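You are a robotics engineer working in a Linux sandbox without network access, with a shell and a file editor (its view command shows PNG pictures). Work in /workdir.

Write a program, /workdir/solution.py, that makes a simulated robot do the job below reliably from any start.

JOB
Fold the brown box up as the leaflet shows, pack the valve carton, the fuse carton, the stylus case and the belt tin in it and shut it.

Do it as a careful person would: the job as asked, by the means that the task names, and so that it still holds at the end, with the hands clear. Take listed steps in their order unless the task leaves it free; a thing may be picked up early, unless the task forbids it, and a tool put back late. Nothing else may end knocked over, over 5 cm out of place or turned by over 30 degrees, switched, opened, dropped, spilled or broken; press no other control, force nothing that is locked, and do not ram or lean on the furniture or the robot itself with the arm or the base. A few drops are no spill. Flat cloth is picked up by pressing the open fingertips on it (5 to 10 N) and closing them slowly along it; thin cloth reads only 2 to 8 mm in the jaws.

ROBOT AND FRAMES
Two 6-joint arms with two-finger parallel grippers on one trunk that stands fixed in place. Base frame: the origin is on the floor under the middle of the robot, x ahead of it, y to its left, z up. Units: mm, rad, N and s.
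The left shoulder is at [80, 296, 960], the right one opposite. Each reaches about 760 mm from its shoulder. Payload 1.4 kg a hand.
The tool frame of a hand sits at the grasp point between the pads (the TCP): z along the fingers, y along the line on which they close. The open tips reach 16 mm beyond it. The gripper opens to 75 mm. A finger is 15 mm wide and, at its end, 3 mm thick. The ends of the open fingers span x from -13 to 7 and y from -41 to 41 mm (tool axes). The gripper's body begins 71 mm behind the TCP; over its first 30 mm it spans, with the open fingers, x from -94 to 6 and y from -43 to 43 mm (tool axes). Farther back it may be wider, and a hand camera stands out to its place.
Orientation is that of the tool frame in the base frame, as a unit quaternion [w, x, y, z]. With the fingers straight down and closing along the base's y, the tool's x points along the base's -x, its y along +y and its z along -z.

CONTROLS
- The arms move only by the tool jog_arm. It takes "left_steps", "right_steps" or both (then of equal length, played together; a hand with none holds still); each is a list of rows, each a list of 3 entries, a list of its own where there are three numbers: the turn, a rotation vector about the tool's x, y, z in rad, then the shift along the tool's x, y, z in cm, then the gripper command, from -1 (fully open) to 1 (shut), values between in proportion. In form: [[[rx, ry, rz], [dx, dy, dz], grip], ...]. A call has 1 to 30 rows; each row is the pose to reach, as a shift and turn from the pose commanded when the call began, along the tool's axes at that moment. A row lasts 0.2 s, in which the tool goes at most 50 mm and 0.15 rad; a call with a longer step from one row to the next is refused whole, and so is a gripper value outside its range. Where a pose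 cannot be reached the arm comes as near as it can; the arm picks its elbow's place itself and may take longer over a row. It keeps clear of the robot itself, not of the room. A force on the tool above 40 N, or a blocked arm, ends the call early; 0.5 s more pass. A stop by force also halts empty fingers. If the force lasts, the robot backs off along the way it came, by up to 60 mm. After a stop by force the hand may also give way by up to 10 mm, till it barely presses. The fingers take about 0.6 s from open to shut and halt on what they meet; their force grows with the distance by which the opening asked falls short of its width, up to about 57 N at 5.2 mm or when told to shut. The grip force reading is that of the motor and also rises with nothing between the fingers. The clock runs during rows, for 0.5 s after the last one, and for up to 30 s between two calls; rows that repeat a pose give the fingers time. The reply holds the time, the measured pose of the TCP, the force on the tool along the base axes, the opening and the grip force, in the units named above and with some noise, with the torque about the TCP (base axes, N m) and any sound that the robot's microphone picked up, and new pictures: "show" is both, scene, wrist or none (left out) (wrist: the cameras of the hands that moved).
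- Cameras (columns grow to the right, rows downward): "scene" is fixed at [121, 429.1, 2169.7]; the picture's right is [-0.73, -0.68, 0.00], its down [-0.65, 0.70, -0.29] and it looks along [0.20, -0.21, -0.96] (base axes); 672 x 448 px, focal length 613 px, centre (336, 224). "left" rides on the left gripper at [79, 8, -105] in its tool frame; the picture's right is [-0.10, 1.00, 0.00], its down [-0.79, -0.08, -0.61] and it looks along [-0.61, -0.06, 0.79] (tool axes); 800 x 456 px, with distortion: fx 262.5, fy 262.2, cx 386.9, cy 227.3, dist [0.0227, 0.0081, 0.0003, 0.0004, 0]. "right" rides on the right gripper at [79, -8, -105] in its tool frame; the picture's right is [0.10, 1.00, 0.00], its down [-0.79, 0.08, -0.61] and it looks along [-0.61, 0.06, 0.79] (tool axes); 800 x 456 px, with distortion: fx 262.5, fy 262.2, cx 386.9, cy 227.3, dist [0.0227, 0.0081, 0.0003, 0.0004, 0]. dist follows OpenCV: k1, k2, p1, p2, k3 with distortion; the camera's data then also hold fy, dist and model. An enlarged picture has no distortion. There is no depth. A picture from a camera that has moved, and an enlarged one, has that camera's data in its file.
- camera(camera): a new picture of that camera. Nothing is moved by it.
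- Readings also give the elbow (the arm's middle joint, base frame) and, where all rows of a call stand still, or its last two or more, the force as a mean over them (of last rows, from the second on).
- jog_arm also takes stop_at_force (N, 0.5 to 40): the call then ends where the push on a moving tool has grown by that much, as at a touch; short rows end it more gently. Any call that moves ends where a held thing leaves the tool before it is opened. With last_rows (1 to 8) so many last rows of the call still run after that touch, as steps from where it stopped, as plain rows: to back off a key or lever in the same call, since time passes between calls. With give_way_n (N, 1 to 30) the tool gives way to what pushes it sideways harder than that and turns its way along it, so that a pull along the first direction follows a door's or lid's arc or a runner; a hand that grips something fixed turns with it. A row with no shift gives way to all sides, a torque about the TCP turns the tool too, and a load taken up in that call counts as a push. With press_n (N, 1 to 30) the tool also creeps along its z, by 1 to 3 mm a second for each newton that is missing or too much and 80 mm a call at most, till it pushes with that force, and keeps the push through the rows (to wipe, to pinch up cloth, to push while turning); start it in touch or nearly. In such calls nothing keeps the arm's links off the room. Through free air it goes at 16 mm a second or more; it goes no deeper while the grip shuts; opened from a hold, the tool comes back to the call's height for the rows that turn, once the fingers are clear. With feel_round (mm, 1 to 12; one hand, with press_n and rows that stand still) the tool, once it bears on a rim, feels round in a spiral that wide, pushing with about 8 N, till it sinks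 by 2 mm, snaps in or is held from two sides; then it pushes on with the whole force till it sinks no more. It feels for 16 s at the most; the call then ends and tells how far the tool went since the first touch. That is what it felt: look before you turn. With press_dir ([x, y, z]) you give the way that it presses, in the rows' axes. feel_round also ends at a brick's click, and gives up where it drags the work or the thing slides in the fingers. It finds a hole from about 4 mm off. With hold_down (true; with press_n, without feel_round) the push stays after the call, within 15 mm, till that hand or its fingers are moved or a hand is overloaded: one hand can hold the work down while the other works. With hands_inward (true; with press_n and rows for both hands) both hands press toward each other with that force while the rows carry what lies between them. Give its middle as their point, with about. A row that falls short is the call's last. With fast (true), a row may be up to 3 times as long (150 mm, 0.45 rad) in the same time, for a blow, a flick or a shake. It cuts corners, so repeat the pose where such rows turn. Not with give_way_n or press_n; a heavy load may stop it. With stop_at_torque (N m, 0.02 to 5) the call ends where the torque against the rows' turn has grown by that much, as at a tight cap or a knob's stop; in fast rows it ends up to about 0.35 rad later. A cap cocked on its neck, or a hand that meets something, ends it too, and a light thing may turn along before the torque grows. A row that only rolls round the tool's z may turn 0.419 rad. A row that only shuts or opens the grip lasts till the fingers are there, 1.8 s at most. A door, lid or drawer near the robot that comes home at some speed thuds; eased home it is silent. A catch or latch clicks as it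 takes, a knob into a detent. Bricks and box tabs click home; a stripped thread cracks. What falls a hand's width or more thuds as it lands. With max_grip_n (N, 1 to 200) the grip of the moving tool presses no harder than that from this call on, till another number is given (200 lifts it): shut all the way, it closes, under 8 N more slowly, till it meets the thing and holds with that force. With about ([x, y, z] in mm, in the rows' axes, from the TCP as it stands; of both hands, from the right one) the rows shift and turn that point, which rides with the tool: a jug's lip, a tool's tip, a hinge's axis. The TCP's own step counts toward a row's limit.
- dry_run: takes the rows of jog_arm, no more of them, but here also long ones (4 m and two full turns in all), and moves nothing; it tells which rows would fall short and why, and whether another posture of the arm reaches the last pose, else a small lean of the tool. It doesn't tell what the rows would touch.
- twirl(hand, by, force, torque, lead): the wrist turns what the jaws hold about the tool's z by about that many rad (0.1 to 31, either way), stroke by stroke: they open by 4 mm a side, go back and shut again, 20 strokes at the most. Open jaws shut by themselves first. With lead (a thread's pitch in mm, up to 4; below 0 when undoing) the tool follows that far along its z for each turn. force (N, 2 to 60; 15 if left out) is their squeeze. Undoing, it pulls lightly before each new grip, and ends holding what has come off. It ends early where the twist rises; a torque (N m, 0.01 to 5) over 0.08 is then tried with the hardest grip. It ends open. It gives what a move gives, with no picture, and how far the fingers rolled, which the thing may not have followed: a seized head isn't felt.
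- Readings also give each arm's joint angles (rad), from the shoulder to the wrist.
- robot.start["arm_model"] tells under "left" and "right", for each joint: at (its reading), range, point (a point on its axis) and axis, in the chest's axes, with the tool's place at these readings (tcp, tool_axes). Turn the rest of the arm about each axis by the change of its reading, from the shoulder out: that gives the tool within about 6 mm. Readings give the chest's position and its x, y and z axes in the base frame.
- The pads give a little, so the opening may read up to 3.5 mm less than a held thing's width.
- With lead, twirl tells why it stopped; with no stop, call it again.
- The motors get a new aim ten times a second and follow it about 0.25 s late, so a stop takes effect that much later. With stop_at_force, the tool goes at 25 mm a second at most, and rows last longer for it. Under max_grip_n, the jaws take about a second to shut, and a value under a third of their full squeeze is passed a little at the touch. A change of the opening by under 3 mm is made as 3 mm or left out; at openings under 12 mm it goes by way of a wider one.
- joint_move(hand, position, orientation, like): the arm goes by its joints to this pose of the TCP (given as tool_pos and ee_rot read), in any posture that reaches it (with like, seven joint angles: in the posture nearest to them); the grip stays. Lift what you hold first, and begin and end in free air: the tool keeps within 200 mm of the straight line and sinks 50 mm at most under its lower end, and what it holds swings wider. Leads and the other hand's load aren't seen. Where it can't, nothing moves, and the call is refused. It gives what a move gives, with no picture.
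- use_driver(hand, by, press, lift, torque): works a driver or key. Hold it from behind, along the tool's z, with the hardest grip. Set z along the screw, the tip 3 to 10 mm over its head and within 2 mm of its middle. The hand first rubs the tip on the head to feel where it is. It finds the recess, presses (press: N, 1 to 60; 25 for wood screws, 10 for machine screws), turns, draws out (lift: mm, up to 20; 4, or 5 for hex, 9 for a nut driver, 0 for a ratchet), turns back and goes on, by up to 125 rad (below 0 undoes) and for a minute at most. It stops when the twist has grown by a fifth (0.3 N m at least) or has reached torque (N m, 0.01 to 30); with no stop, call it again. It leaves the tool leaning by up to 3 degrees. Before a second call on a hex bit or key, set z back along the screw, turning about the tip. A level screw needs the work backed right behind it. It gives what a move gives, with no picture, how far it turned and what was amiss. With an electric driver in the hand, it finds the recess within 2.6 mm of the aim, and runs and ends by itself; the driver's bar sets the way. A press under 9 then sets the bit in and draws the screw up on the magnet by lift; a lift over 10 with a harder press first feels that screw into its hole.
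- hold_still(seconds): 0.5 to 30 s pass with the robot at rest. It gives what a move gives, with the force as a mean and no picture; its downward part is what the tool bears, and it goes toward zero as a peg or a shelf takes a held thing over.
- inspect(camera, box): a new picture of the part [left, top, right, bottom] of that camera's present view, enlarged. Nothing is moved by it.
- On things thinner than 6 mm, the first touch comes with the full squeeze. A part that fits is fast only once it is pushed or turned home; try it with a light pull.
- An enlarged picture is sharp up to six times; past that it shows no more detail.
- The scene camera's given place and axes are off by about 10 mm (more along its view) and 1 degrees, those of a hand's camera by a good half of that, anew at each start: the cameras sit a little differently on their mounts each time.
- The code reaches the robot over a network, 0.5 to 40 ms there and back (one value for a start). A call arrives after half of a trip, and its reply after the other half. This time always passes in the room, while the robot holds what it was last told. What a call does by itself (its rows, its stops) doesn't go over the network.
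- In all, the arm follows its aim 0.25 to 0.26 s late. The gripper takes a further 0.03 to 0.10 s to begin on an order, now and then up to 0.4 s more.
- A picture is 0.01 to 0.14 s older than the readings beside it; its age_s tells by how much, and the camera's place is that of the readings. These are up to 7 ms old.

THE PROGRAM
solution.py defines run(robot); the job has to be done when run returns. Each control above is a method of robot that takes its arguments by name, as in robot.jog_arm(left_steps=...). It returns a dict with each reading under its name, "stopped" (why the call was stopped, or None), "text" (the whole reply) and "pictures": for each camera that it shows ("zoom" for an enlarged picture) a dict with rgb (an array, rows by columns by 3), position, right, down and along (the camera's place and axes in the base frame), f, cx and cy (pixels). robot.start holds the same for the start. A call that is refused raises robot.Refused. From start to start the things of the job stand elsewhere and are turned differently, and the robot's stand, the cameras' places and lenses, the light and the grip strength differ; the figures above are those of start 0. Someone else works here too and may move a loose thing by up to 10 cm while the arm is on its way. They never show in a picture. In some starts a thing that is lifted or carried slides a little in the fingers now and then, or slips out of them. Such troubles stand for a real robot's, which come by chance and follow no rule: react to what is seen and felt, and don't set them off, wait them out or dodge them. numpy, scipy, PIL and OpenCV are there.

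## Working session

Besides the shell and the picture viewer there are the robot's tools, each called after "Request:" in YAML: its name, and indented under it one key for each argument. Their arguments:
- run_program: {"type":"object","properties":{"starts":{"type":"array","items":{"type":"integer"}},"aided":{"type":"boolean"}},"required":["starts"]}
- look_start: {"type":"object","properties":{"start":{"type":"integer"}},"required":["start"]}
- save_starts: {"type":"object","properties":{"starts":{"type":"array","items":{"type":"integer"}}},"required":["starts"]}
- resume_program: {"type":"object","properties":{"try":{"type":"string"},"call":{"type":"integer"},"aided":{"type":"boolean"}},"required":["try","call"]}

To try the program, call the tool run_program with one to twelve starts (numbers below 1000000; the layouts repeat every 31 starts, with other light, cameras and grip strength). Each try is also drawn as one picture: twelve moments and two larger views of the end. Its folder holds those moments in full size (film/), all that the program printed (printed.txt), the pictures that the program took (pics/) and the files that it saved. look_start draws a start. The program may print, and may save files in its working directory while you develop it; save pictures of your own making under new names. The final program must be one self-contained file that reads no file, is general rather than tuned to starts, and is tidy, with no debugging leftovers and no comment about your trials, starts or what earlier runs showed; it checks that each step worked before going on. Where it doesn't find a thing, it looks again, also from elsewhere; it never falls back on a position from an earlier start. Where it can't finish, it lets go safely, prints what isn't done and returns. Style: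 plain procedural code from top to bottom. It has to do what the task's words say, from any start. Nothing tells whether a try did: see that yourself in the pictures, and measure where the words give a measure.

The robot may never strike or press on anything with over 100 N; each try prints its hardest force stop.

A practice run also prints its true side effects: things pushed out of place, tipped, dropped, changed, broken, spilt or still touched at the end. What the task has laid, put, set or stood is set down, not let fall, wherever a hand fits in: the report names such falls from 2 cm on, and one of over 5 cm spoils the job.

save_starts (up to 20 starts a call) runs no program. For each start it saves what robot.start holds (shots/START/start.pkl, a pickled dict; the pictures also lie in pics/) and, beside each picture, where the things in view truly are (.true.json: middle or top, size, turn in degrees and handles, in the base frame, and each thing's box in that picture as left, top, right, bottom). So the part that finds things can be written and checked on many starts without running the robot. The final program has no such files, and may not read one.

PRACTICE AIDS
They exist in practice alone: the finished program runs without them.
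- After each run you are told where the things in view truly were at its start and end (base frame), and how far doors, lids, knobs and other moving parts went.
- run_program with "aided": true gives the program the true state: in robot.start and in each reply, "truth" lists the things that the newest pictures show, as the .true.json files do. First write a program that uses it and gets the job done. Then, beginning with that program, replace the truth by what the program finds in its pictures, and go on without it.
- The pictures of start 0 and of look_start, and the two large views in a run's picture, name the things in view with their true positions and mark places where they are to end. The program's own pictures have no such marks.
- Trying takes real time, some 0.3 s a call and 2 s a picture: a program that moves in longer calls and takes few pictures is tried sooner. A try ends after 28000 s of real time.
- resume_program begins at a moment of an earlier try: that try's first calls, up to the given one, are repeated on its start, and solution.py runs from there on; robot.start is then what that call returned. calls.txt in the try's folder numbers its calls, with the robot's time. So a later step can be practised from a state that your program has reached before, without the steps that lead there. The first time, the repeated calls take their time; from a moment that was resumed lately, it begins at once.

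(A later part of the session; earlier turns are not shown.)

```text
truly, at the end (base frame, mm): brown box middle [379.0, 62.0, 741.0], turned -6.0 degrees; brown box inside top [380.0, 64.0, 743.0], turned -6.0 degrees; brown box left back ear middle [317.0, 135.0, 766.0], turned to 89.4 degrees (shut 90.0, open 0.0); brown box back wall middle [386.0, 132.0, 766.0], turned to 87.5 degrees (shut 90.0, open 0.0); putty tin middle [570.0, -375.0, 757.0], turned -100.0 degrees; brown box left lid wing middle [289.0, 76.0, 768.0], turned to 92.4 degrees (shut 90.0, open 0.0); brown box left side middle [283.0, 72.0, 766.0], turned to 89.7 degrees (shut 90.0, open 0.0); brown box lid middle [380.0, 69.0, 786.0], turned to 95.2 degrees (shut 90.0, open 0.0); order board middle [486.0, -145.0, 745.0], turned 79.0 degrees
truly, parts that move: brown box left front ear turns from 90 (shut) to 0 (open) degrees: -0 at the start, -2.2 to 139.8 on the way, 89.6 at the end; brown box left side turns from 90 (shut) to 0 (open) degrees: 0 at the start, 0 to 136.5 on the way, 89.7 at the end; brown box front wall turns from 90 (shut) to 0 (open) degrees: -0 at the start, -7.2 to 91.3 on the way, 89.4 at the end; brown box wall top turns from 90 (shut) to 0 (open) degrees: -0 at the start, -0 to 97.5 on the way, 90 at the end; brown box inner wall turns from 90 (shut) to 0 (open) degrees: -0 at the start, -0 to 107.6 on the way, 89.2 at the end; brown box left back ear turns from 90 (shut) to 0 (open) degrees: 0 at the start, -2.2 to 140.1 on the way, 89.4 at the end; brown box back wall turns from 90 (shut) to 0 (open) degrees: -0 at the start, -0.7 to 90.5 on the way, 87.5 at the end; brown box left lid wing turns from 90 (shut) to 0 (open) degrees: 0 at the start, 0 to 168.9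 on the way, 92.4 at the end
While trying to fold the ears in: the left hand did not get hold of the left back ear

start 794891: the program ran to its end; ended at 1347 s after 522 calls; force stops 1, the hardest at 40 N; side effects: none; picture: runs/126_start794891/film.png
truly, at the start (base frame, mm): brown box middle [463.0, 122.0, 741.0], turned -25.0 degrees; valve carton middle [359.0, -190.0, 762.0], turned -88.0 degrees; brown box inside top [464.0, 124.0, 743.0], turned -25.0 degrees; fuse carton middle [427.0, -220.0, 762.0], turned -103.0 degrees; stylus case middle [499.0, -190.0, 760.0], turned -82.0 degrees; belt tin middle [572.0, -225.0, 759.0], turned -94.0 degrees; brown box left front ear middle [314.0, 86.0, 741.0], turned to -0.0 degrees (shut 90.0, open 0.0); brown box left side middle [353.0, 173.0, 741.0], turned to 0.0 degrees (shut 90.0, open 0.0); brown box front wall middle [424.0, 38.0, 741.0], turned to -0.0 degrees (shut 90.0, open 0.0); brown box wall top middle [413.0, 13.0, 741.0], turned to -0.0 degrees (shut 90.0, open 0.0); brown box inner wall middle [402.0, -12.0, 741.0], turned to -0.0 degrees (shut 90.0, open 0.0); brown box left back ear middle [392.0, 257.0, 741.0], turned to 0.0 degrees (shut 90.0, open 0.0); order board middle [473.0, -208.0, 745.0], turned -94.0 degrees; brown box back wall middle [502.0, 207.0, 741.0], turned to -0.0 degrees (shut 90.0, open 0.0); brown box right front ear middle [533.0, -14.0, 741.0], turned to -0.0 degrees (shut 90.0, open 0.0); brown box left lid wing middle [439.0, 336.0, 741.0], turned to 0.0 degrees (shut 90.0, open 0.0)
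truly, at the end (base frame, mm): brown box middle [389.0, 41.0, 741.0], turned -11.0 degrees; brown box inside top [389.0, 43.0, 743.0], turned -11.0 degrees; brown box left back ear middle [333.0, 119.0, 766.0], turned to 89.4 degrees (shut 90.0, open 0.0); order board middle [473.0, -208.0, 745.0], turned -94.0 degrees; putty tin middle [570.0, -425.0, 757.0], turned -100.0 degrees; brown box back wall middle [402.0, 110.0, 766.0], turned to 87.6 degrees (shut 90.0, open 0.0); brown box left lid wing middle [300.0, 64.0, 768.0], turned to 91.6 degrees (shut 90.0, open 0.0); brown box left side middle [294.0, 60.0, 766.0], turned to 89.8 degrees (shut 90.0, open 0.0); brown box lid middle [390.0, 48.0, 786.0], turned to 95.4 degrees (shut 90.0, open 0.0)
truly, parts that move: brown box left front ear turns from 90 (shut) to 0 (open) degrees: -0 at the start, -2.7 to 139.2 on the way, 89.6 at the end; brown box left side turns from 90 (shut) to 0 (open) degrees: 0 at the start, 0 to 137.1 on the way, 89.8 at the end; brown box front wall turns from 90 (shut) to 0 (open) degrees: -0 at the start, -4.4 to 91.4 on the way, 89.4 at the end; brown box wall top turns from 90 (shut) to 0 (open) degrees: -0 at the start, -0.1 to 97.7 on the way, 92.7 at the end; brown box inner wall turns from 90 (shut) to 0 (open) degrees: -0 at the start, -0 to 105.8 on the way, 86.5 at the end; brown box left back ear turns from 90 (shut) to 0 (open) degrees: 0 at the start, -2.7 to 139.7 on the way, 89.4 at the end; brown box back wall turns from 90 (shut) to 0 (open) degrees: -0 at the start, -0.9 to 90.5 on the way, 87.6 at the end; brown box right front ear turns from 90 (shut) to 0 (open) degrees: -0 at the start, -3.3 to 136.5 on the way, 89.6 at the end
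While trying to raise the back wall: the box has been moved
While tipping the tray: a move ended early: stopped in row 22 (left hand): the force on the tool passed its limit at 40 N (the readings are from after the stop); the commanded pose is now the measured one

start 957936: the program ran to its end; ended at 1366 s after 515 calls; force stops 1, the hardest at 40 N; side effects: none; picture: runs/126_start957936/film.png
truly, at the start (base frame, mm): brown box middle [442.0, 9.0, 741.0], turned -7.0 degrees; valve carton middle [548.0, -310.0, 762.0], turned 101.0 degrees; brown box inside top [442.0, 10.0, 743.0], turned -7.0 degrees; fuse carton middle [476.0, -291.0, 762.0], turned 86.0 degrees; stylus case middle [409.0, -332.0, 760.0], turned 107.0 degrees; belt tin middle [332.0, -309.0, 759.0], turned 95.0 degrees; brown box left front ear middle [311.0, -72.0, 741.0], turned to -0.0 degrees (shut 90.0, open 0.0); brown box left side middle [322.0, 23.0, 741.0], turned to 0.0 degrees (shut 90.0, open 0.0); order board middle [433.0, -310.0, 745.0], turned 95.0 degrees; brown box left back ear middle [333.0, 115.0, 741.0], turned to 0.0 degrees (shut 90.0, open 0.0); brown box front wall middle [431.0, -84.0, 741.0], turned to -0.0 degrees (shut 90.0, open 0.0); brown box wall top middle [428.0, -111.0, 741.0], turned to -0.0 degrees (shut 90.0, open 0.0); brown box inner wall middle [424.0, -138.0, 741.0], turned to -0.0 degrees (shut 90.0, open 0.0); brown box back wall middle [452.0, 101.0, 741.0], turned to -0.0 degrees (shut 90.0, open 0.0); putty tin middle [520.0, -475.0, 757.0], turned -100.0 degrees; brown box left lid wing middle [354.0, 204.0, 741.0], turned to 0.0 degrees (shut 90.0, open 0.0)
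truly, at the end (base frame, mm): brown box middle [354.0, 33.0, 741.0], turned -11.0 degrees; brown box inside top [354.0, 35.0, 743.0], turned -11.0 degrees; order board middle [433.0, -310.0, 745.0], turned 95.0 degrees; putty tin middle [520.0, -475.0, 757.0], turned -100.0 degrees; brown box left back ear middle [299.0, 111.0, 766.0], turned to 89.4 degrees (shut 90.0, open 0.0); brown box back wall middle [368.0, 102.0, 766.0], turned to 87.6 degrees (shut 90.0, open 0.0); brown box left lid wing middle [265.0, 56.0, 768.0], turned to 92.3 degrees (shut 90.0, open 0.0); brown box left side middle [259.0, 52.0, 766.0], turned to 89.7 degrees (shut 90.0, open 0.0); record brush middle [615.0, -475.0, 759.0], turned -8.0 degrees; brown box lid middle [355.0, 40.0, 786.0], turned to 95.4 degrees (shut 90.0, open 0.0); brown box wall top middle [341.0, -32.0, 789.0], turned to 91.1 degrees (shut 90.0, open 0.0); brown box front wall middle [340.0, -35.0, 766.0], turned to 89.4 degrees (shut 90.0, open 0.0)
truly, parts that move: brown box left front ear turns from 90 (shut) to 0 (open) degrees: -0 at the start, -2.4 to 139.6 on the way, 89.6 at the end; brown box left side turns from 90 (shut) to 0 (open) degrees: 0 at the start, 0 to 136.7 on the way, 89.7 at the end; brown box left back ear turns from 90 (shut) to 0 (open) degrees: 0 at the start, -2.4 to 139.5 on the way, 89.4 at the end; brown box front wall turns from 90 (shut) to 0 (open) degrees: -0 at the start, -4.3 to 91.4 on the way, 89.4 at the end; brown box wall top turns from 90 (shut) to 0 (open) degrees: -0 at the start, -0 to 97.3 on the way, 91.1 at the end; brown box inner wall turns from 90 (shut) to 0 (open) degrees: -0 at the start, -0 to 106.6 on the way, 88 at the end; brown box back wall turns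 from 90 (shut) to 0 (open) degrees: -0 at the start, -0.8 to 90.5 on the way, 87.6 at the end; brown box left lid wing turns from 90 (shut) to 0 (open) degrees: 0 at the start, 0 to 169.2 on the way, 92.3 at the end
While trying to raise the front wall: a move ended early: stopped in row 12 (right hand): the force on the tool passed its limit at 40 N (the readings are from after the stop); the commanded pose is now the measured one

start 209610: the program ran to its end; ended at 1278 s after 504 calls; force stops 0; side effects: none; picture: runs/126_start209610/film.png
truly, at the start (base frame, mm): brown box middle [379.0, 262.0, 741.0], turned 21.0 degrees; valve carton middle [489.0, -73.0, 762.0], turned 98.0 degrees; brown box inside top [379.0, 264.0, 743.0], turned 21.0 degrees; fuse carton middle [418.0, -51.0, 762.0], turned 83.0 degrees; stylus case middle [350.0, -88.0, 760.0], turned 104.0 degrees; belt tin middle [274.0, -61.0, 759.0], turned 92.0 degrees; brown box left side middle [267.0, 219.0, 741.0], turned to 0.0 degrees (shut 90.0, open 0.0); brown box left front ear middle [301.0, 130.0, 741.0], turned to -0.0 degrees (shut 90.0, open 0.0); putty tin middle [470.0, -275.0, 757.0], turned -100.0 degrees; brown box front wall middle [413.0, 175.0, 741.0], turned to -0.0 degrees (shut 90.0, open 0.0); brown box left back ear middle [233.0, 305.0, 741.0], turned to 0.0 degrees (shut 90.0, open 0.0); wooden case middle [575.0, -440.0, 755.0], turned -90.0 degrees; brown box wall top middle [423.0, 150.0, 741.0], turned to -0.0 degrees (shut 90.0, open 0.0); brown box inner wall middle [433.0, 125.0, 741.0], turned to -0.0 degrees (shut 90.0, open 0.0); brown box back wall middle [346.0, 349.0, 741.0], turned to -0.0 degrees (shut 90.0, open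 0.0); record brush middle [565.0, -275.0, 759.0], turned -8.0 degrees
truly, at the end (base frame, mm): brown box middle [363.0, 136.0, 741.0], turned -12.0 degrees; brown box inside top [364.0, 138.0, 743.0], turned -12.0 degrees; brown box left back ear middle [308.0, 215.0, 766.0], turned to 89.4 degrees (shut 90.0, open 0.0); brown box back wall middle [377.0, 205.0, 766.0], turned to 87.6 degrees (shut 90.0, open 0.0); brown box left lid wing middle [275.0, 160.0, 768.0], turned to 90.8 degrees (shut 90.0, open 0.0); brown box left side middle [269.0, 156.0, 766.0], turned to 89.7 degrees (shut 90.0, open 0.0); putty tin middle [470.0, -275.0, 757.0], turned -100.0 degrees; brown box lid middle [365.0, 143.0, 786.0], turned to 95.4 degrees (shut 90.0, open 0.0); brown box left front ear middle [284.0, 85.0, 766.0], turned to 89.6 degrees (shut 90.0, open 0.0); brown box wall top middle [350.0, 72.0, 790.0], turned to 85.9 degrees (shut 90.0, open 0.0); record brush middle [565.0, -275.0, 759.0], turned -8.0 degrees; wooden case middle [575.0, -440.0, 755.0], turned -90.0 degrees; brown box lid flap middle [352.0, 80.0, 763.0], turned to 84.3 degrees (shut 90.0, open 0.0); brown box inner wall middle [351.0, 75.0, 766.0], turned to 93.3 degrees (shut 90.0, open 0.0); brown box front wall middle [350.0, 68.0, 766.0], turned to 89.4 degrees (shut 90.0, open 0.0); brown box right side middle [458.0, 117.0, 766.0], turned to 89.7 degrees (shut 90.0, open 0.0)
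truly, parts that move: brown box left side turns from 90 (shut) to 0 (open) degrees: 0 at the start, 0 to 136 on the way, 89.7 at the end; brown box left front ear turns from 90 (shut) to 0 (open) degrees: -0 at the start, -1.8 to 139.2 on the way, 89.6 at the end; brown box front wall turns from 90 (shut) to 0 (open) degrees: -0 at the start, -4.6 to 91.3 on the way, 89.4 at the end; brown box left back ear turns from 90 (shut) to 0 (open) degrees: 0 at the start, -1.9 to 139 on the way, 89.4 at the end; brown box wall top turns from 90 (shut) to 0 (open) degrees: -0 at the start, -0 to 97.4 on the way, 85.9 at the end; brown box inner wall turns from 90 (shut) to 0 (open) degrees: -0 at the start, -0 to 106.2 on the way, 93.3 at the end; brown box back wall turns from 90 (shut) to 0 (open) degrees: -0 at the start, -0.5 to 90.6 on the way, 87.6 at the end; brown box left lid wing turns from 90 (shut) to 0 (open) degrees: 0 at the start, 0 to 166.3 on the way, 90.8 at the end

start 168797: the program ran to its end; ended at 1258 s after 477 calls; force stops 0; side effects: none; picture: runs/126_start168797/film.png
truly, at the start (base frame, mm): brown box middle [432.0, 160.0, 741.0], turned 8.0 degrees; valve carton middle [302.0, -117.0, 762.0], turned -84.0 degrees; brown box inside top [432.0, 162.0, 743.0], turned 8.0 degrees; fuse carton middle [371.0, -142.0, 762.0], turned -99.0 degrees; stylus case middle [442.0, -107.0, 760.0], turned -78.0 degrees; belt tin middle [516.0, -137.0, 759.0], turned -90.0 degrees; brown box left side middle [313.0, 143.0, 741.0], turned to 0.0 degrees (shut 90.0, open 0.0); brown box left front ear middle [327.0, 49.0, 741.0], turned to -0.0 degrees (shut 90.0, open 0.0); brown box left back ear middle [300.0, 235.0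, 741.0], turned to 0.0 degrees (shut 90.0, open 0.0); brown box front wall middle [446.0, 68.0, 741.0], turned to -0.0 degrees (shut 90.0, open 0.0); brown box wall top middle [449.0, 40.0, 741.0], turned to -0.0 degrees (shut 90.0, open 0.0); order board middle [416.0, -127.0, 745.0], turned -90.0 degrees; brown box back wall middle [419.0, 252.0, 741.0], turned to -0.0 degrees (shut 90.0, open 0.0); brown box inner wall middle [453.0, 14.0, 741.0], turned to -0.0 degrees (shut 90.0, open 0.0); brown box left lid wing middle [298.0, 327.0, 741.0], turned to 0.0 degrees (shut 90.0, open 0.0); brown box lid middle [407.0, 339.0, 741.0], turned to -0.0 degrees (shut 90.0, open 0.0)
truly, at the end (base frame, mm): brown box middle [350.0, 135.0, 741.0], turned -10.0 degrees; brown box inside top [350.0, 137.0, 743.0], turned -10.0 degrees; brown box back wall middle [362.0, 204.0, 766.0], turned to 87.5 degrees (shut 90.0, open 0.0); brown box left lid wing middle [260.0, 156.0, 768.0], turned to 90.4 degrees (shut 90.0, open 0.0); brown box left side middle [255.0, 152.0, 766.0], turned to 89.7 degrees (shut 90.0, open 0.0); putty tin middle [520.0, -375.0, 757.0], turned -100.0 degrees; brown box lid middle [351.0, 142.0, 786.0], turned to 95.2 degrees (shut 90.0, open 0.0); brown box left front ear middle [272.0, 82.0, 766.0], turned to 89.6 degrees (shut 90.0, open 0.0); order board middle [416.0, -127.0, 745.0], turned -90.0 degrees; brown box wall top middle [338.0, 70.0, 790.0], turned to 89.4 degrees (shut 90.0, open 0.0); brown box lid flap middle [340.0, 78.0, 764.0], turned to 84.5 degrees (shut 90.0, open 0.0); brown box inner wall middle [339.0, 74.0, 766.0], turned to 89.7 degrees (shut 90.0, open 0.0); brown box right side middle [445.0, 118.0, 766.0], turned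 to 89.7 degrees (shut 90.0, open 0.0); brown box front wall middle [338.0, 67.0, 766.0], turned to 89.4 degrees (shut 90.0, open 0.0); record brush middle [615.0, -375.0, 759.0], turned -8.0 degrees
truly, parts that move: brown box left side turns from 90 (shut) to 0 (open) degrees: 0 at the start, 0 to 135.6 on the way, 89.7 at the end; brown box left front ear turns from 90 (shut) to 0 (open) degrees: -0 at the start, -1.4 to 140.1 on the way, 89.6 at the end; brown box left back ear turns from 90 (shut) to 0 (open) degrees: 0 at the start, -1.5 to 138.7 on the way, 89.4 at the end; brown box front wall turns from 90 (shut) to 0 (open) degrees: -0 at the start, -4.2 to 91.4 on the way, 89.4 at the end; brown box wall top turns from 90 (shut) to 0 (open) degrees: -0 at the start, -0.1 to 96.8 on the way, 89.4 at the end; brown box back wall turns from 90 (shut) to 0 (open) degrees: -0 at the start, -0.7 to 90.5 on the way, 87.5 at the end; brown box inner wall turns from 90 (shut) to 0 (open) degrees: -0 at the start, -0 to 108.7 on the way, 89.7 at the end; brown box left lid wing turns from 90 (shut) to 0 (open) degrees: 0 at the start, 0 to 167.6 on the way, 90.4 at the end

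start 318613: the program ran to its end; ended at 1736 s after 664 calls; force stops 0; side effects: none; picture: runs/126_start318613/film.png
truly, at the start (base frame, mm): brown box middle [357.0, 230.0, 741.0], turned -8.0 degrees; valve carton middle [281.0, -64.0, 762.0], turned -83.0 degrees; brown box inside top [357.0, 232.0, 743.0], turned -8.0 degrees; fuse carton middle [351.0, -88.0, 762.0], turned -98.0 degrees; stylus case middle [420.0, -52.0, 760.0], turned -77.0 degrees; belt tin middle [496.0, -81.0, 759.0], turned -89.0 degrees; brown box left side middle [237.0, 247.0, 741.0], turned to 0.0 degrees (shut 90.0, open 0.0); brown box front wall middle [344.0, 138.0, 741.0], turned to -0.0 degrees (shut 90.0, open 0.0); brown box back wall middle [370.0, 322.0, 741.0], turned to -0.0 degrees (shut 90.0, open 0.0); brown box left back ear middle [250.0, 339.0, 741.0], turned to 0.0 degrees (shut 90.0, open 0.0); brown box left front ear middle [224.0, 153.0, 741.0], turned to -0.0 degrees (shut 90.0, open 0.0); brown box wall top middle [340.0, 111.0, 741.0], turned to -0.0 degrees (shut 90.0, open 0.0); putty tin middle [470.0, -325.0, 757.0], turned -100.0 degrees; brown box inner wall middle [336.0, 84.0, 741.0], turned to -0.0 degrees (shut 90.0, open 0.0); brown box right side middle [476.0, 213.0, 741.0], turned to 0.0 degrees (shut 90.0, open 0.0); brown box lid middle [382.0, 410.0, 741.0], turned to -0.0 degrees (shut 90.0, open 0.0)
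truly, at the end (base frame, mm): brown box middle [371.0, 130.0, 741.0], turned -11.0 degrees; brown box inside top [371.0, 131.0, 743.0], turned -11.0 degrees; putty tin middle [470.0, -325.0, 757.0], turned -100.0 degrees; brown box back wall middle [384.0, 198.0, 766.0], turned to 87.6 degrees (shut 90.0, open 0.0); brown box left lid wing middle [283.0, 152.0, 768.0], turned to 93.3 degrees (shut 90.0, open 0.0); brown box left side middle [276.0, 148.0, 766.0], turned to 89.7 degrees (shut 90.0, open 0.0); brown box lid middle [372.0, 137.0, 786.0], turned to 95.4 degrees (shut 90.0, open 0.0); record brush middle [565.0, -325.0, 759.0], turned -8.0 degrees; brown box left front ear middle [292.0, 78.0, 766.0], turned to 89.6 degrees (shut 90.0, open 0.0); brown box wall top middle [358.0, 65.0, 789.0], turned to 92.5 degrees (shut 90.0, open 0.0); brown box lid flap middle [360.0, 73.0, 763.0], turned to 84.3 degrees (shut 90.0, open 0.0); wooden case middle [575.0, -490.0, 755.0], turned -90.0 degrees; brown box inner wall middle [359.0, 69.0, 766.0], turned to 86.6 degrees (shut 90.0, open 0.0); brown box front wall middle [357.0, 62.0, 766.0], turned to 89.4 degrees (shut 90.0, open 0.0); brown box right side middle [466.0, 111.0, 766.0], turned to 89.7 degrees (shut 90.0, open 0.0); order board middle [396.0, -72.0, 745.0], turned -89.0 degrees
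truly, parts that move: brown box left side turns from 90 (shut) to 0 (open) degrees: 0 at the start, 0 to 137.2 on the way, 89.7 at the end; brown box front wall turns from 90 (shut) to 0 (open) degrees: -0 at the start, -4.8 to 91.3 on the way, 89.4 at the end; brown box back wall turns from 90 (shut) to 0 (open) degrees: -0 at the start, -0.9 to 90.6 on the way, 87.6 at the end; brown box left back ear turns from 90 (shut) to 0 (open) degrees: 0 at the start, -2.8 to 139.5 on the way, 89.4 at the end; brown box left front ear turns from 90 (shut) to 0 (open) degrees: -0 at the start, -2.8 to 139.5 on the way, 89.6 at the end; brown box wall top turns from 90 (shut) to 0 (open) degrees: -0 at the start, -0 to 98.5 on the way, 92.5 at the end; brown box inner wall turns from 90 (shut) to 0 (open) degrees: -0 at the start, -0 to 105.1 on the way, 86.6 at the end; brown box right side turns from 90 (shut) to 0 (open) degrees: 0 at the start, 0 to 137.7 on the way, 89.7 at the end
While trying to fold the right side up: there is no room for the next step
While trying to fold the right side up: there is no room for the next step
While trying to fold the right side up: there is no room for the next step
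While trying to fold the ears in: the left arm does not reach [483. 492. 805.]
```

```bash
cd /workdir && cat dev/final_pics.py && python3 dev/final_pics.py 126; grep -l "Not done" runs/126_*/printed.txt; ls runs/126_start935015 runs/126_start935015/film; cat runs/126_start935015/printed.txt
```

```text
import sys,glob,os,cv2,numpy as np
a=[];b=[]
for d in sorted(glob.glob(f'runs/{sys.argv[1]}_start*')):
    fs=sorted(glob.glob(d+'/pics/*.png'),key=lambda f:int(os.path.basename(f).split('_')[0]))
    k=max(i for i,f in enumerate(fs) if 'left' in f)
    lid=fs[k]
    while not('right' in fs[k] and 'right' in fs[k-1] and 'right' in fs[k-2]): k-=1
    for f,o in((fs[k],a),(lid,b)):
        im=cv2.imread(f)[0:400,140:660].copy(); cv2.putText(im,d.split('start')[1]+' '+os.path.basename(f)[:-4],(4,20),0,.7,(0,255,255),2); o.append(cv2.resize(im,None,fx=.75,fy=.75,interpolation=cv2.INTER_AREA))
for o,n in((a,'/tmp/packed.png'),(b,'/tmp/lids.png')):
    while len(o)%4:o.append(o[0]*0)
    cv2.imwrite(n,np.vstack([np.hstack(o[i:i+4]) for i in range(0,len(o),4)]))
runs/126_start935015:
calls.txt
film
film.png
pics
printed.txt
solution.py

runs/126_start935015/film:
00_0s.png
01_47s.png
02_135s.png
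03_204s.png
04_286s.png
05_405s.png
06_616s.png
07_844s.png
08_1044s.png
09_1224s.png
10_1510s.png
11_1707s.png
While trying to fold the right side up: a move ended early: stopped in row 2 (left hand): the force on the tool passed its limit at 40 N (the readings are from after the stop); the commanded pose is now the measured one
```

View /tmp/packed.png

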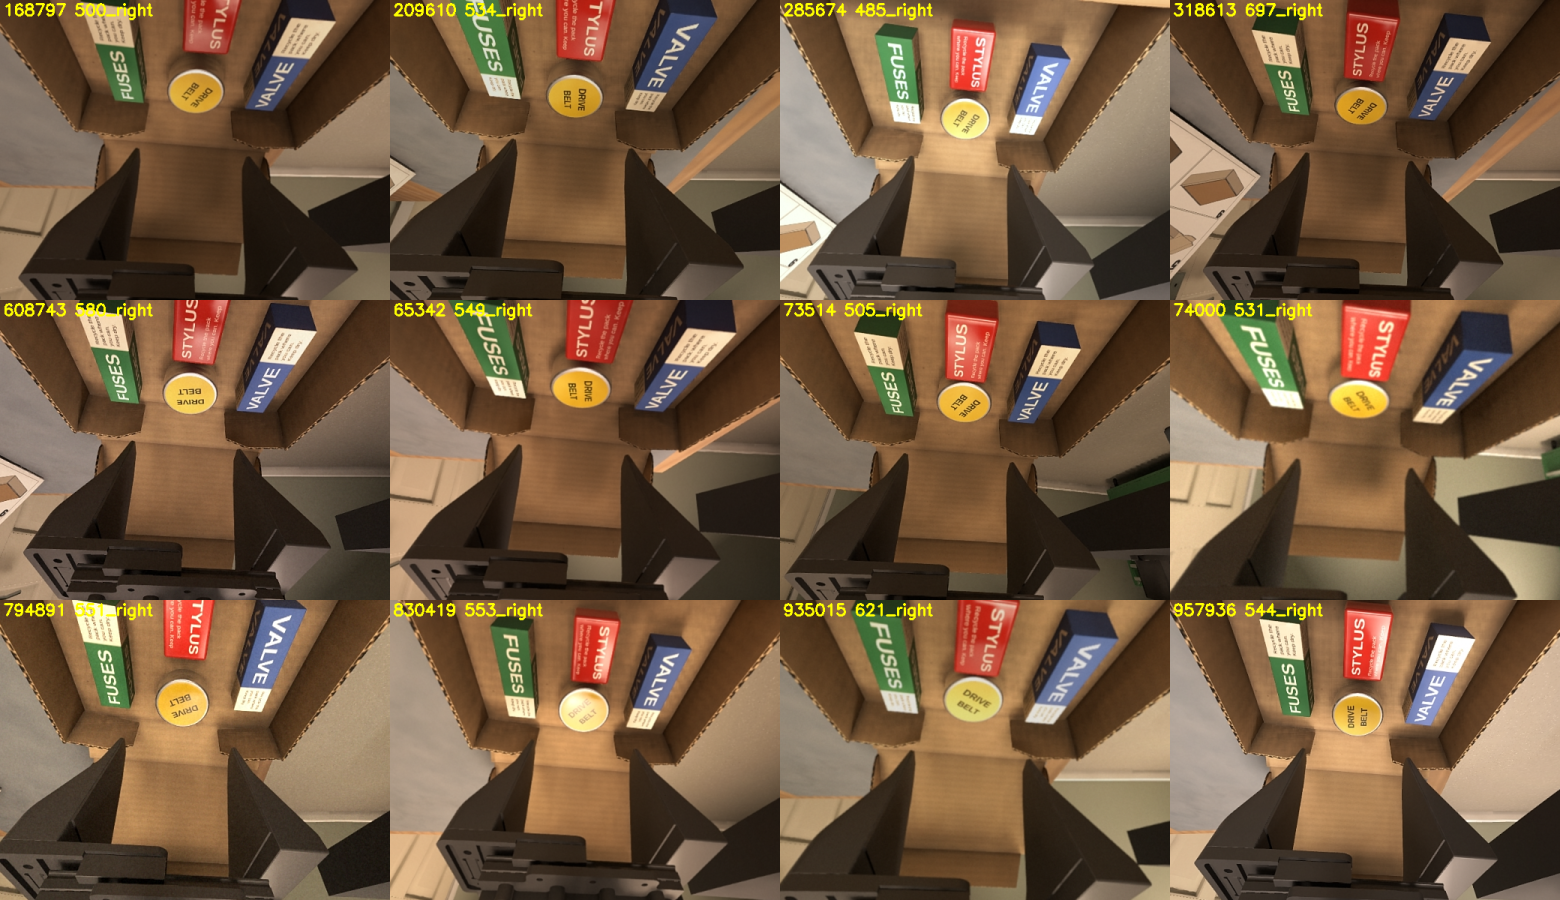

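View /tmp/lids.png

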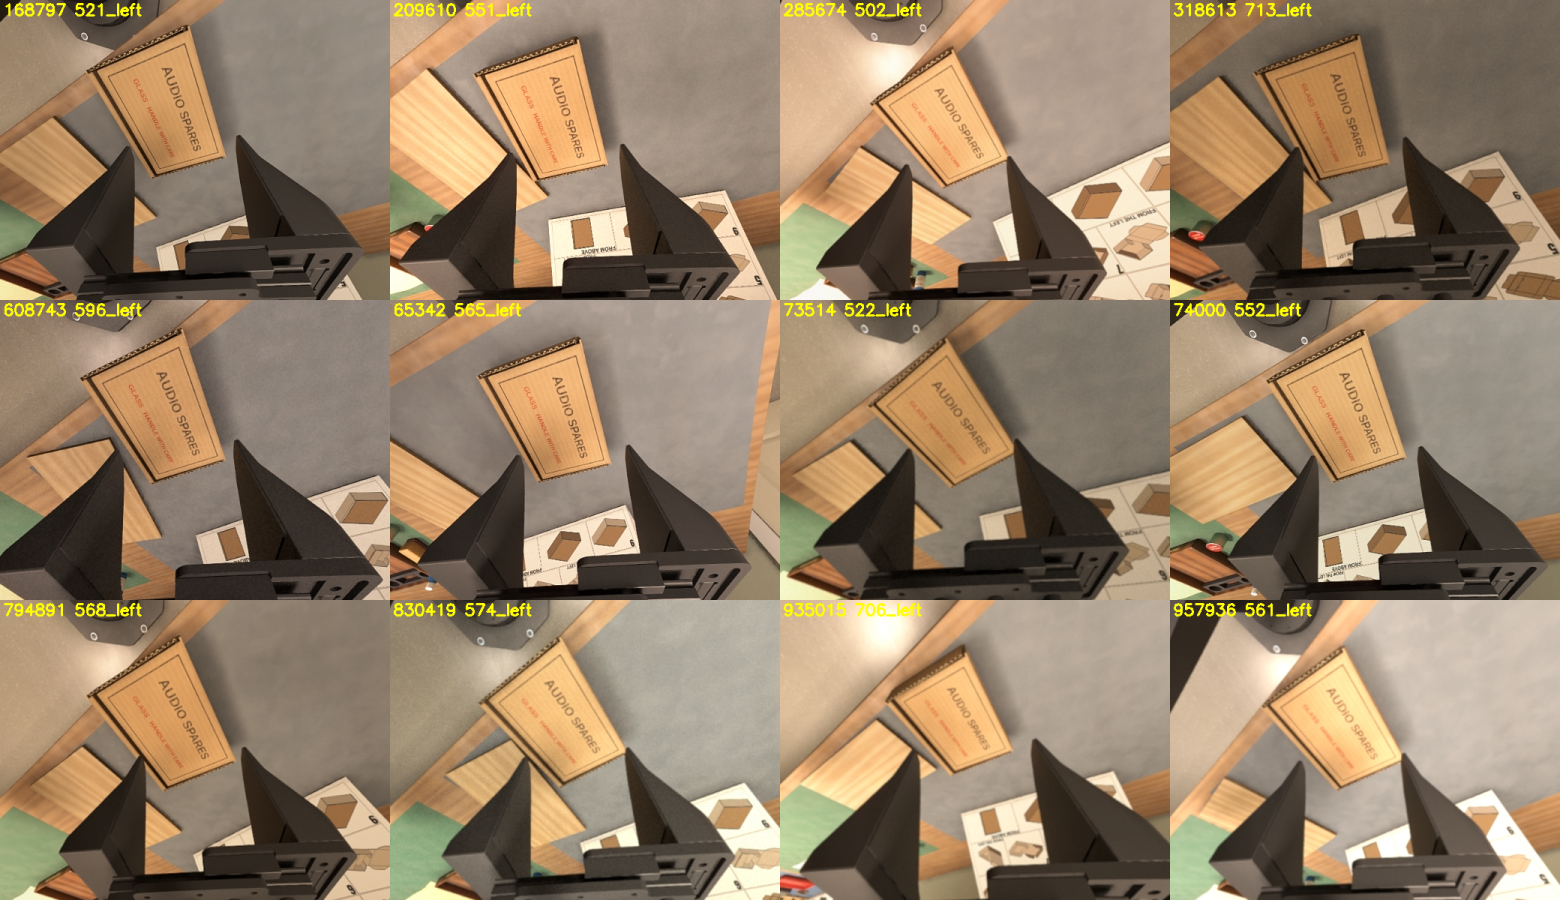

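View /workdir/runs/126_start935015/film.png

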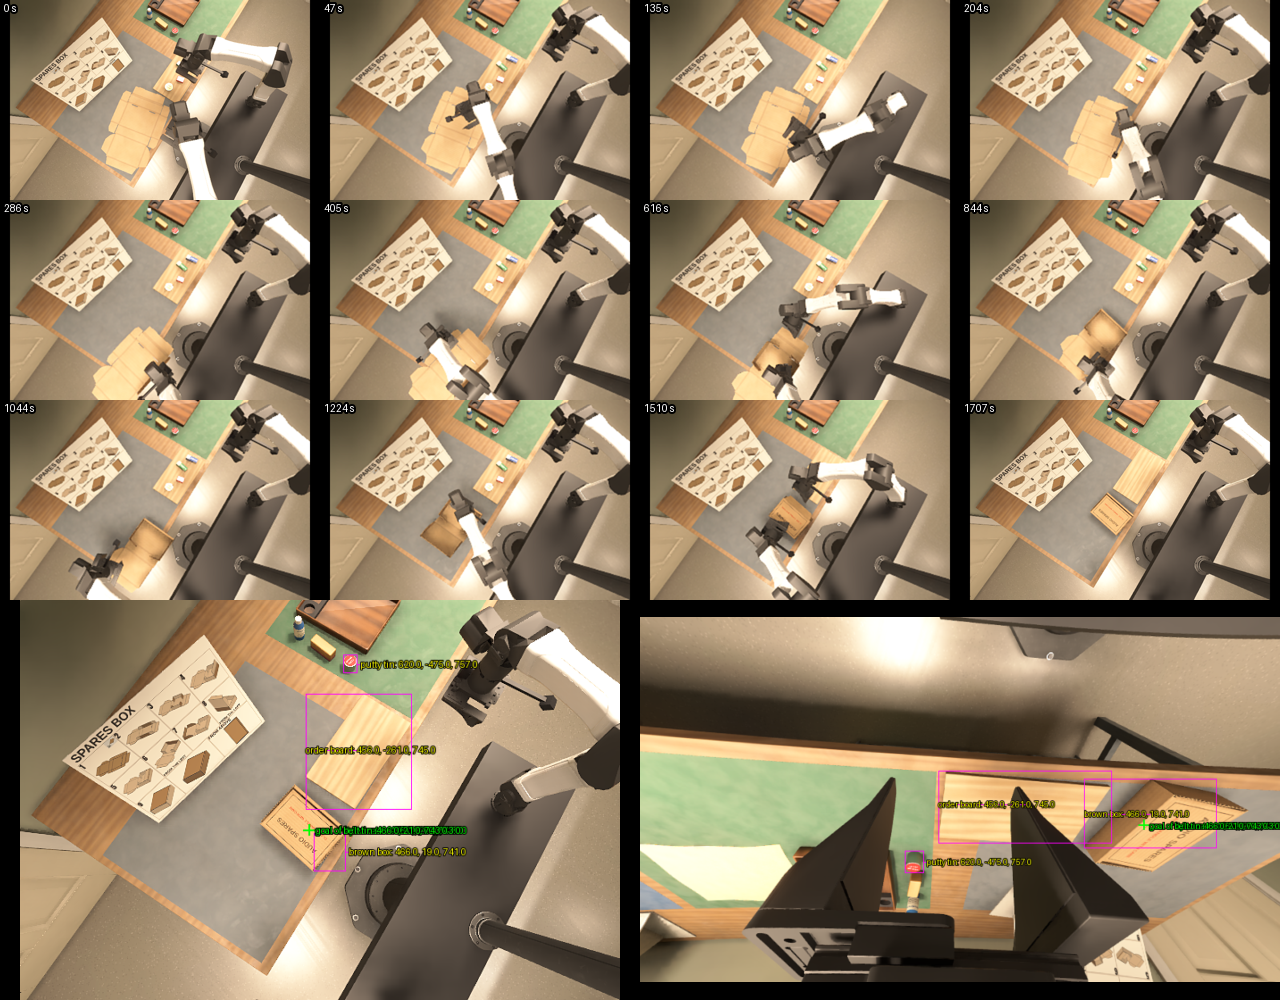

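```bash
cd /workdir && ls runs/126_start935015/pics | grep png | tail -22; tail -n 75 runs/126_start935015/calls.txt | cut -c1-110; cat dev/mont.py
```

```text
598_right.png
602_right.png
608_right.png
610_right.png
615_right.png
621_right.png
623_left.png
627_left.png
642_left.png
644_left.png
659_left.png
661_left.png
663_left.png
665_left.png
667_left.png
669_left.png
671_left.png
687_left.png
689_left.png
691_left.png
706_left.png
709_right.png
581 1469.8 s jog_arm
582 1472.0 s jog_arm
583 1475.4 s jog_arm
584 1479.8 s jog_arm
585 1482.2 s jog_arm
586 1482.2 s camera
587 1488.7 s jog_arm
588 1488.7 s camera
589 1490.5 s jog_arm
590 1494.7 s jog_arm
591 1497.8 s jog_arm
592 1501.3 s jog_arm
593 1506.2 s jog_arm
594 1510.2 s jog_arm
595 1513.6 s jog_arm
596 1515.8 s jog_arm
597 1518.0 s jog_arm
598 1520.2 s jog_arm
599 1523.6 s jog_arm
600 1528.2 s jog_arm
601 1531.0 s jog_arm
602 1531.0 s camera
603 1537.3 s jog_arm
604 1537.3 s camera
605 1555.2 s jog_arm
606 1555.2 s camera
607 1563.3 s jog_arm
608 1563.3 s camera
609 1571.2 s jog_arm
610 1571.2 s camera
611 1580.2 s jog_arm
612 1580.2 s camera
613 1584.0 s jog_arm
614 1584.0 s camera
615 1587.6 s jog_arm
616 1588.9 s jog_arm
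617 1593.1 s jog_arm
618 1596.1 s jog_arm
619 1599.5 s jog_arm
620 1604.3 s jog_arm
621 1608.3 s jog_arm
622 1611.7 s jog_arm
623 1613.9 s jog_arm
624 1616.0 s jog_arm
625 1618.3 s jog_arm
626 1621.7 s jog_arm
627 1626.3 s jog_arm
628 1629.3 s jog_arm
629 1629.3 s camera
630 1636.0 s jog_arm
631 1636.0 s camera
632 1640.0 s jog_arm
633 1640.0 s camera
634 1641.8 s jog_arm
635 1646.0 s jog_arm
636 1649.2 s jog_arm
637 1652.6 s jog_arm
638 1657.4 s jog_arm
639 1661.4 s jog_arm
640 1664.9 s jog_arm
641 1667.3 s jog_arm
642 1669.6 s jog_arm
643 1671.8 s jog_arm
644 1675.2 s jog_arm
645 1679.8 s jog_arm
646 1682.8 s jog_arm
647 1682.8 s camera
648 1688.4 s jog_arm
649 1692.4 s jog_arm
650 1692.5 s camera
651 1696.5 s jog_arm
652 1698.2 s jog_arm
653 1701.4 s jog_arm
654 1702.4 s jog_arm
655 1706.6 s jog_arm
import sys,cv2,numpy as np
# mont.py out cols scale files...
out,cols,sc=sys.argv[1],int(sys.argv[2]),float(sys.argv[3]);fs=sys.argv[4:]
ims=[cv2.resize(cv2.imread(f),None,fx=sc,fy=sc,interpolation=cv2.INTER_AREA) for f in fs]
h=max(i.shape[0] for i in ims);w=max(i.shape[1] for i in ims);rows=-(-len(ims)//cols);o=np.zeros((rows*h,cols*w,3),'u1')
for k,(i,f) in enumerate(zip(ims,fs)):
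    i=i.copy();cv2.putText(i,f.split('/')[-1][:-4],(4,14),0,.5,(0,255,255),1);o[k//cols*h:k//cols*h+i.shape[0],k%cols*w:k%cols*w+i.shape[1]]=i
cv2.imwrite(out,o)
```

```bash
cd /workdir/runs/126_start935015/pics && python3 /workdir/dev/mont.py /tmp/m.png 3 0.66 623_left.png 627_left.png 642_left.png 644_left.png 659_left.png 661_left.png 663_left.png 665_left.png 667_left.png 669_left.png 671_left.png 687_left.png 689_left.png 691_left.png 706_left.png; python3 -c "
import cv2
a=cv2.imread('706_left.png')[30:280,250:520]; b=cv2.imread('709_right.png')[150:400,520:790]
import numpy as np
cv2.imwrite('/tmp/z.png',cv2.resize(np.hstack([a,b]),None,fx=3,fy=3,interpolation=cv2.INTER_CUBIC))"
```

```text
(no output)
```

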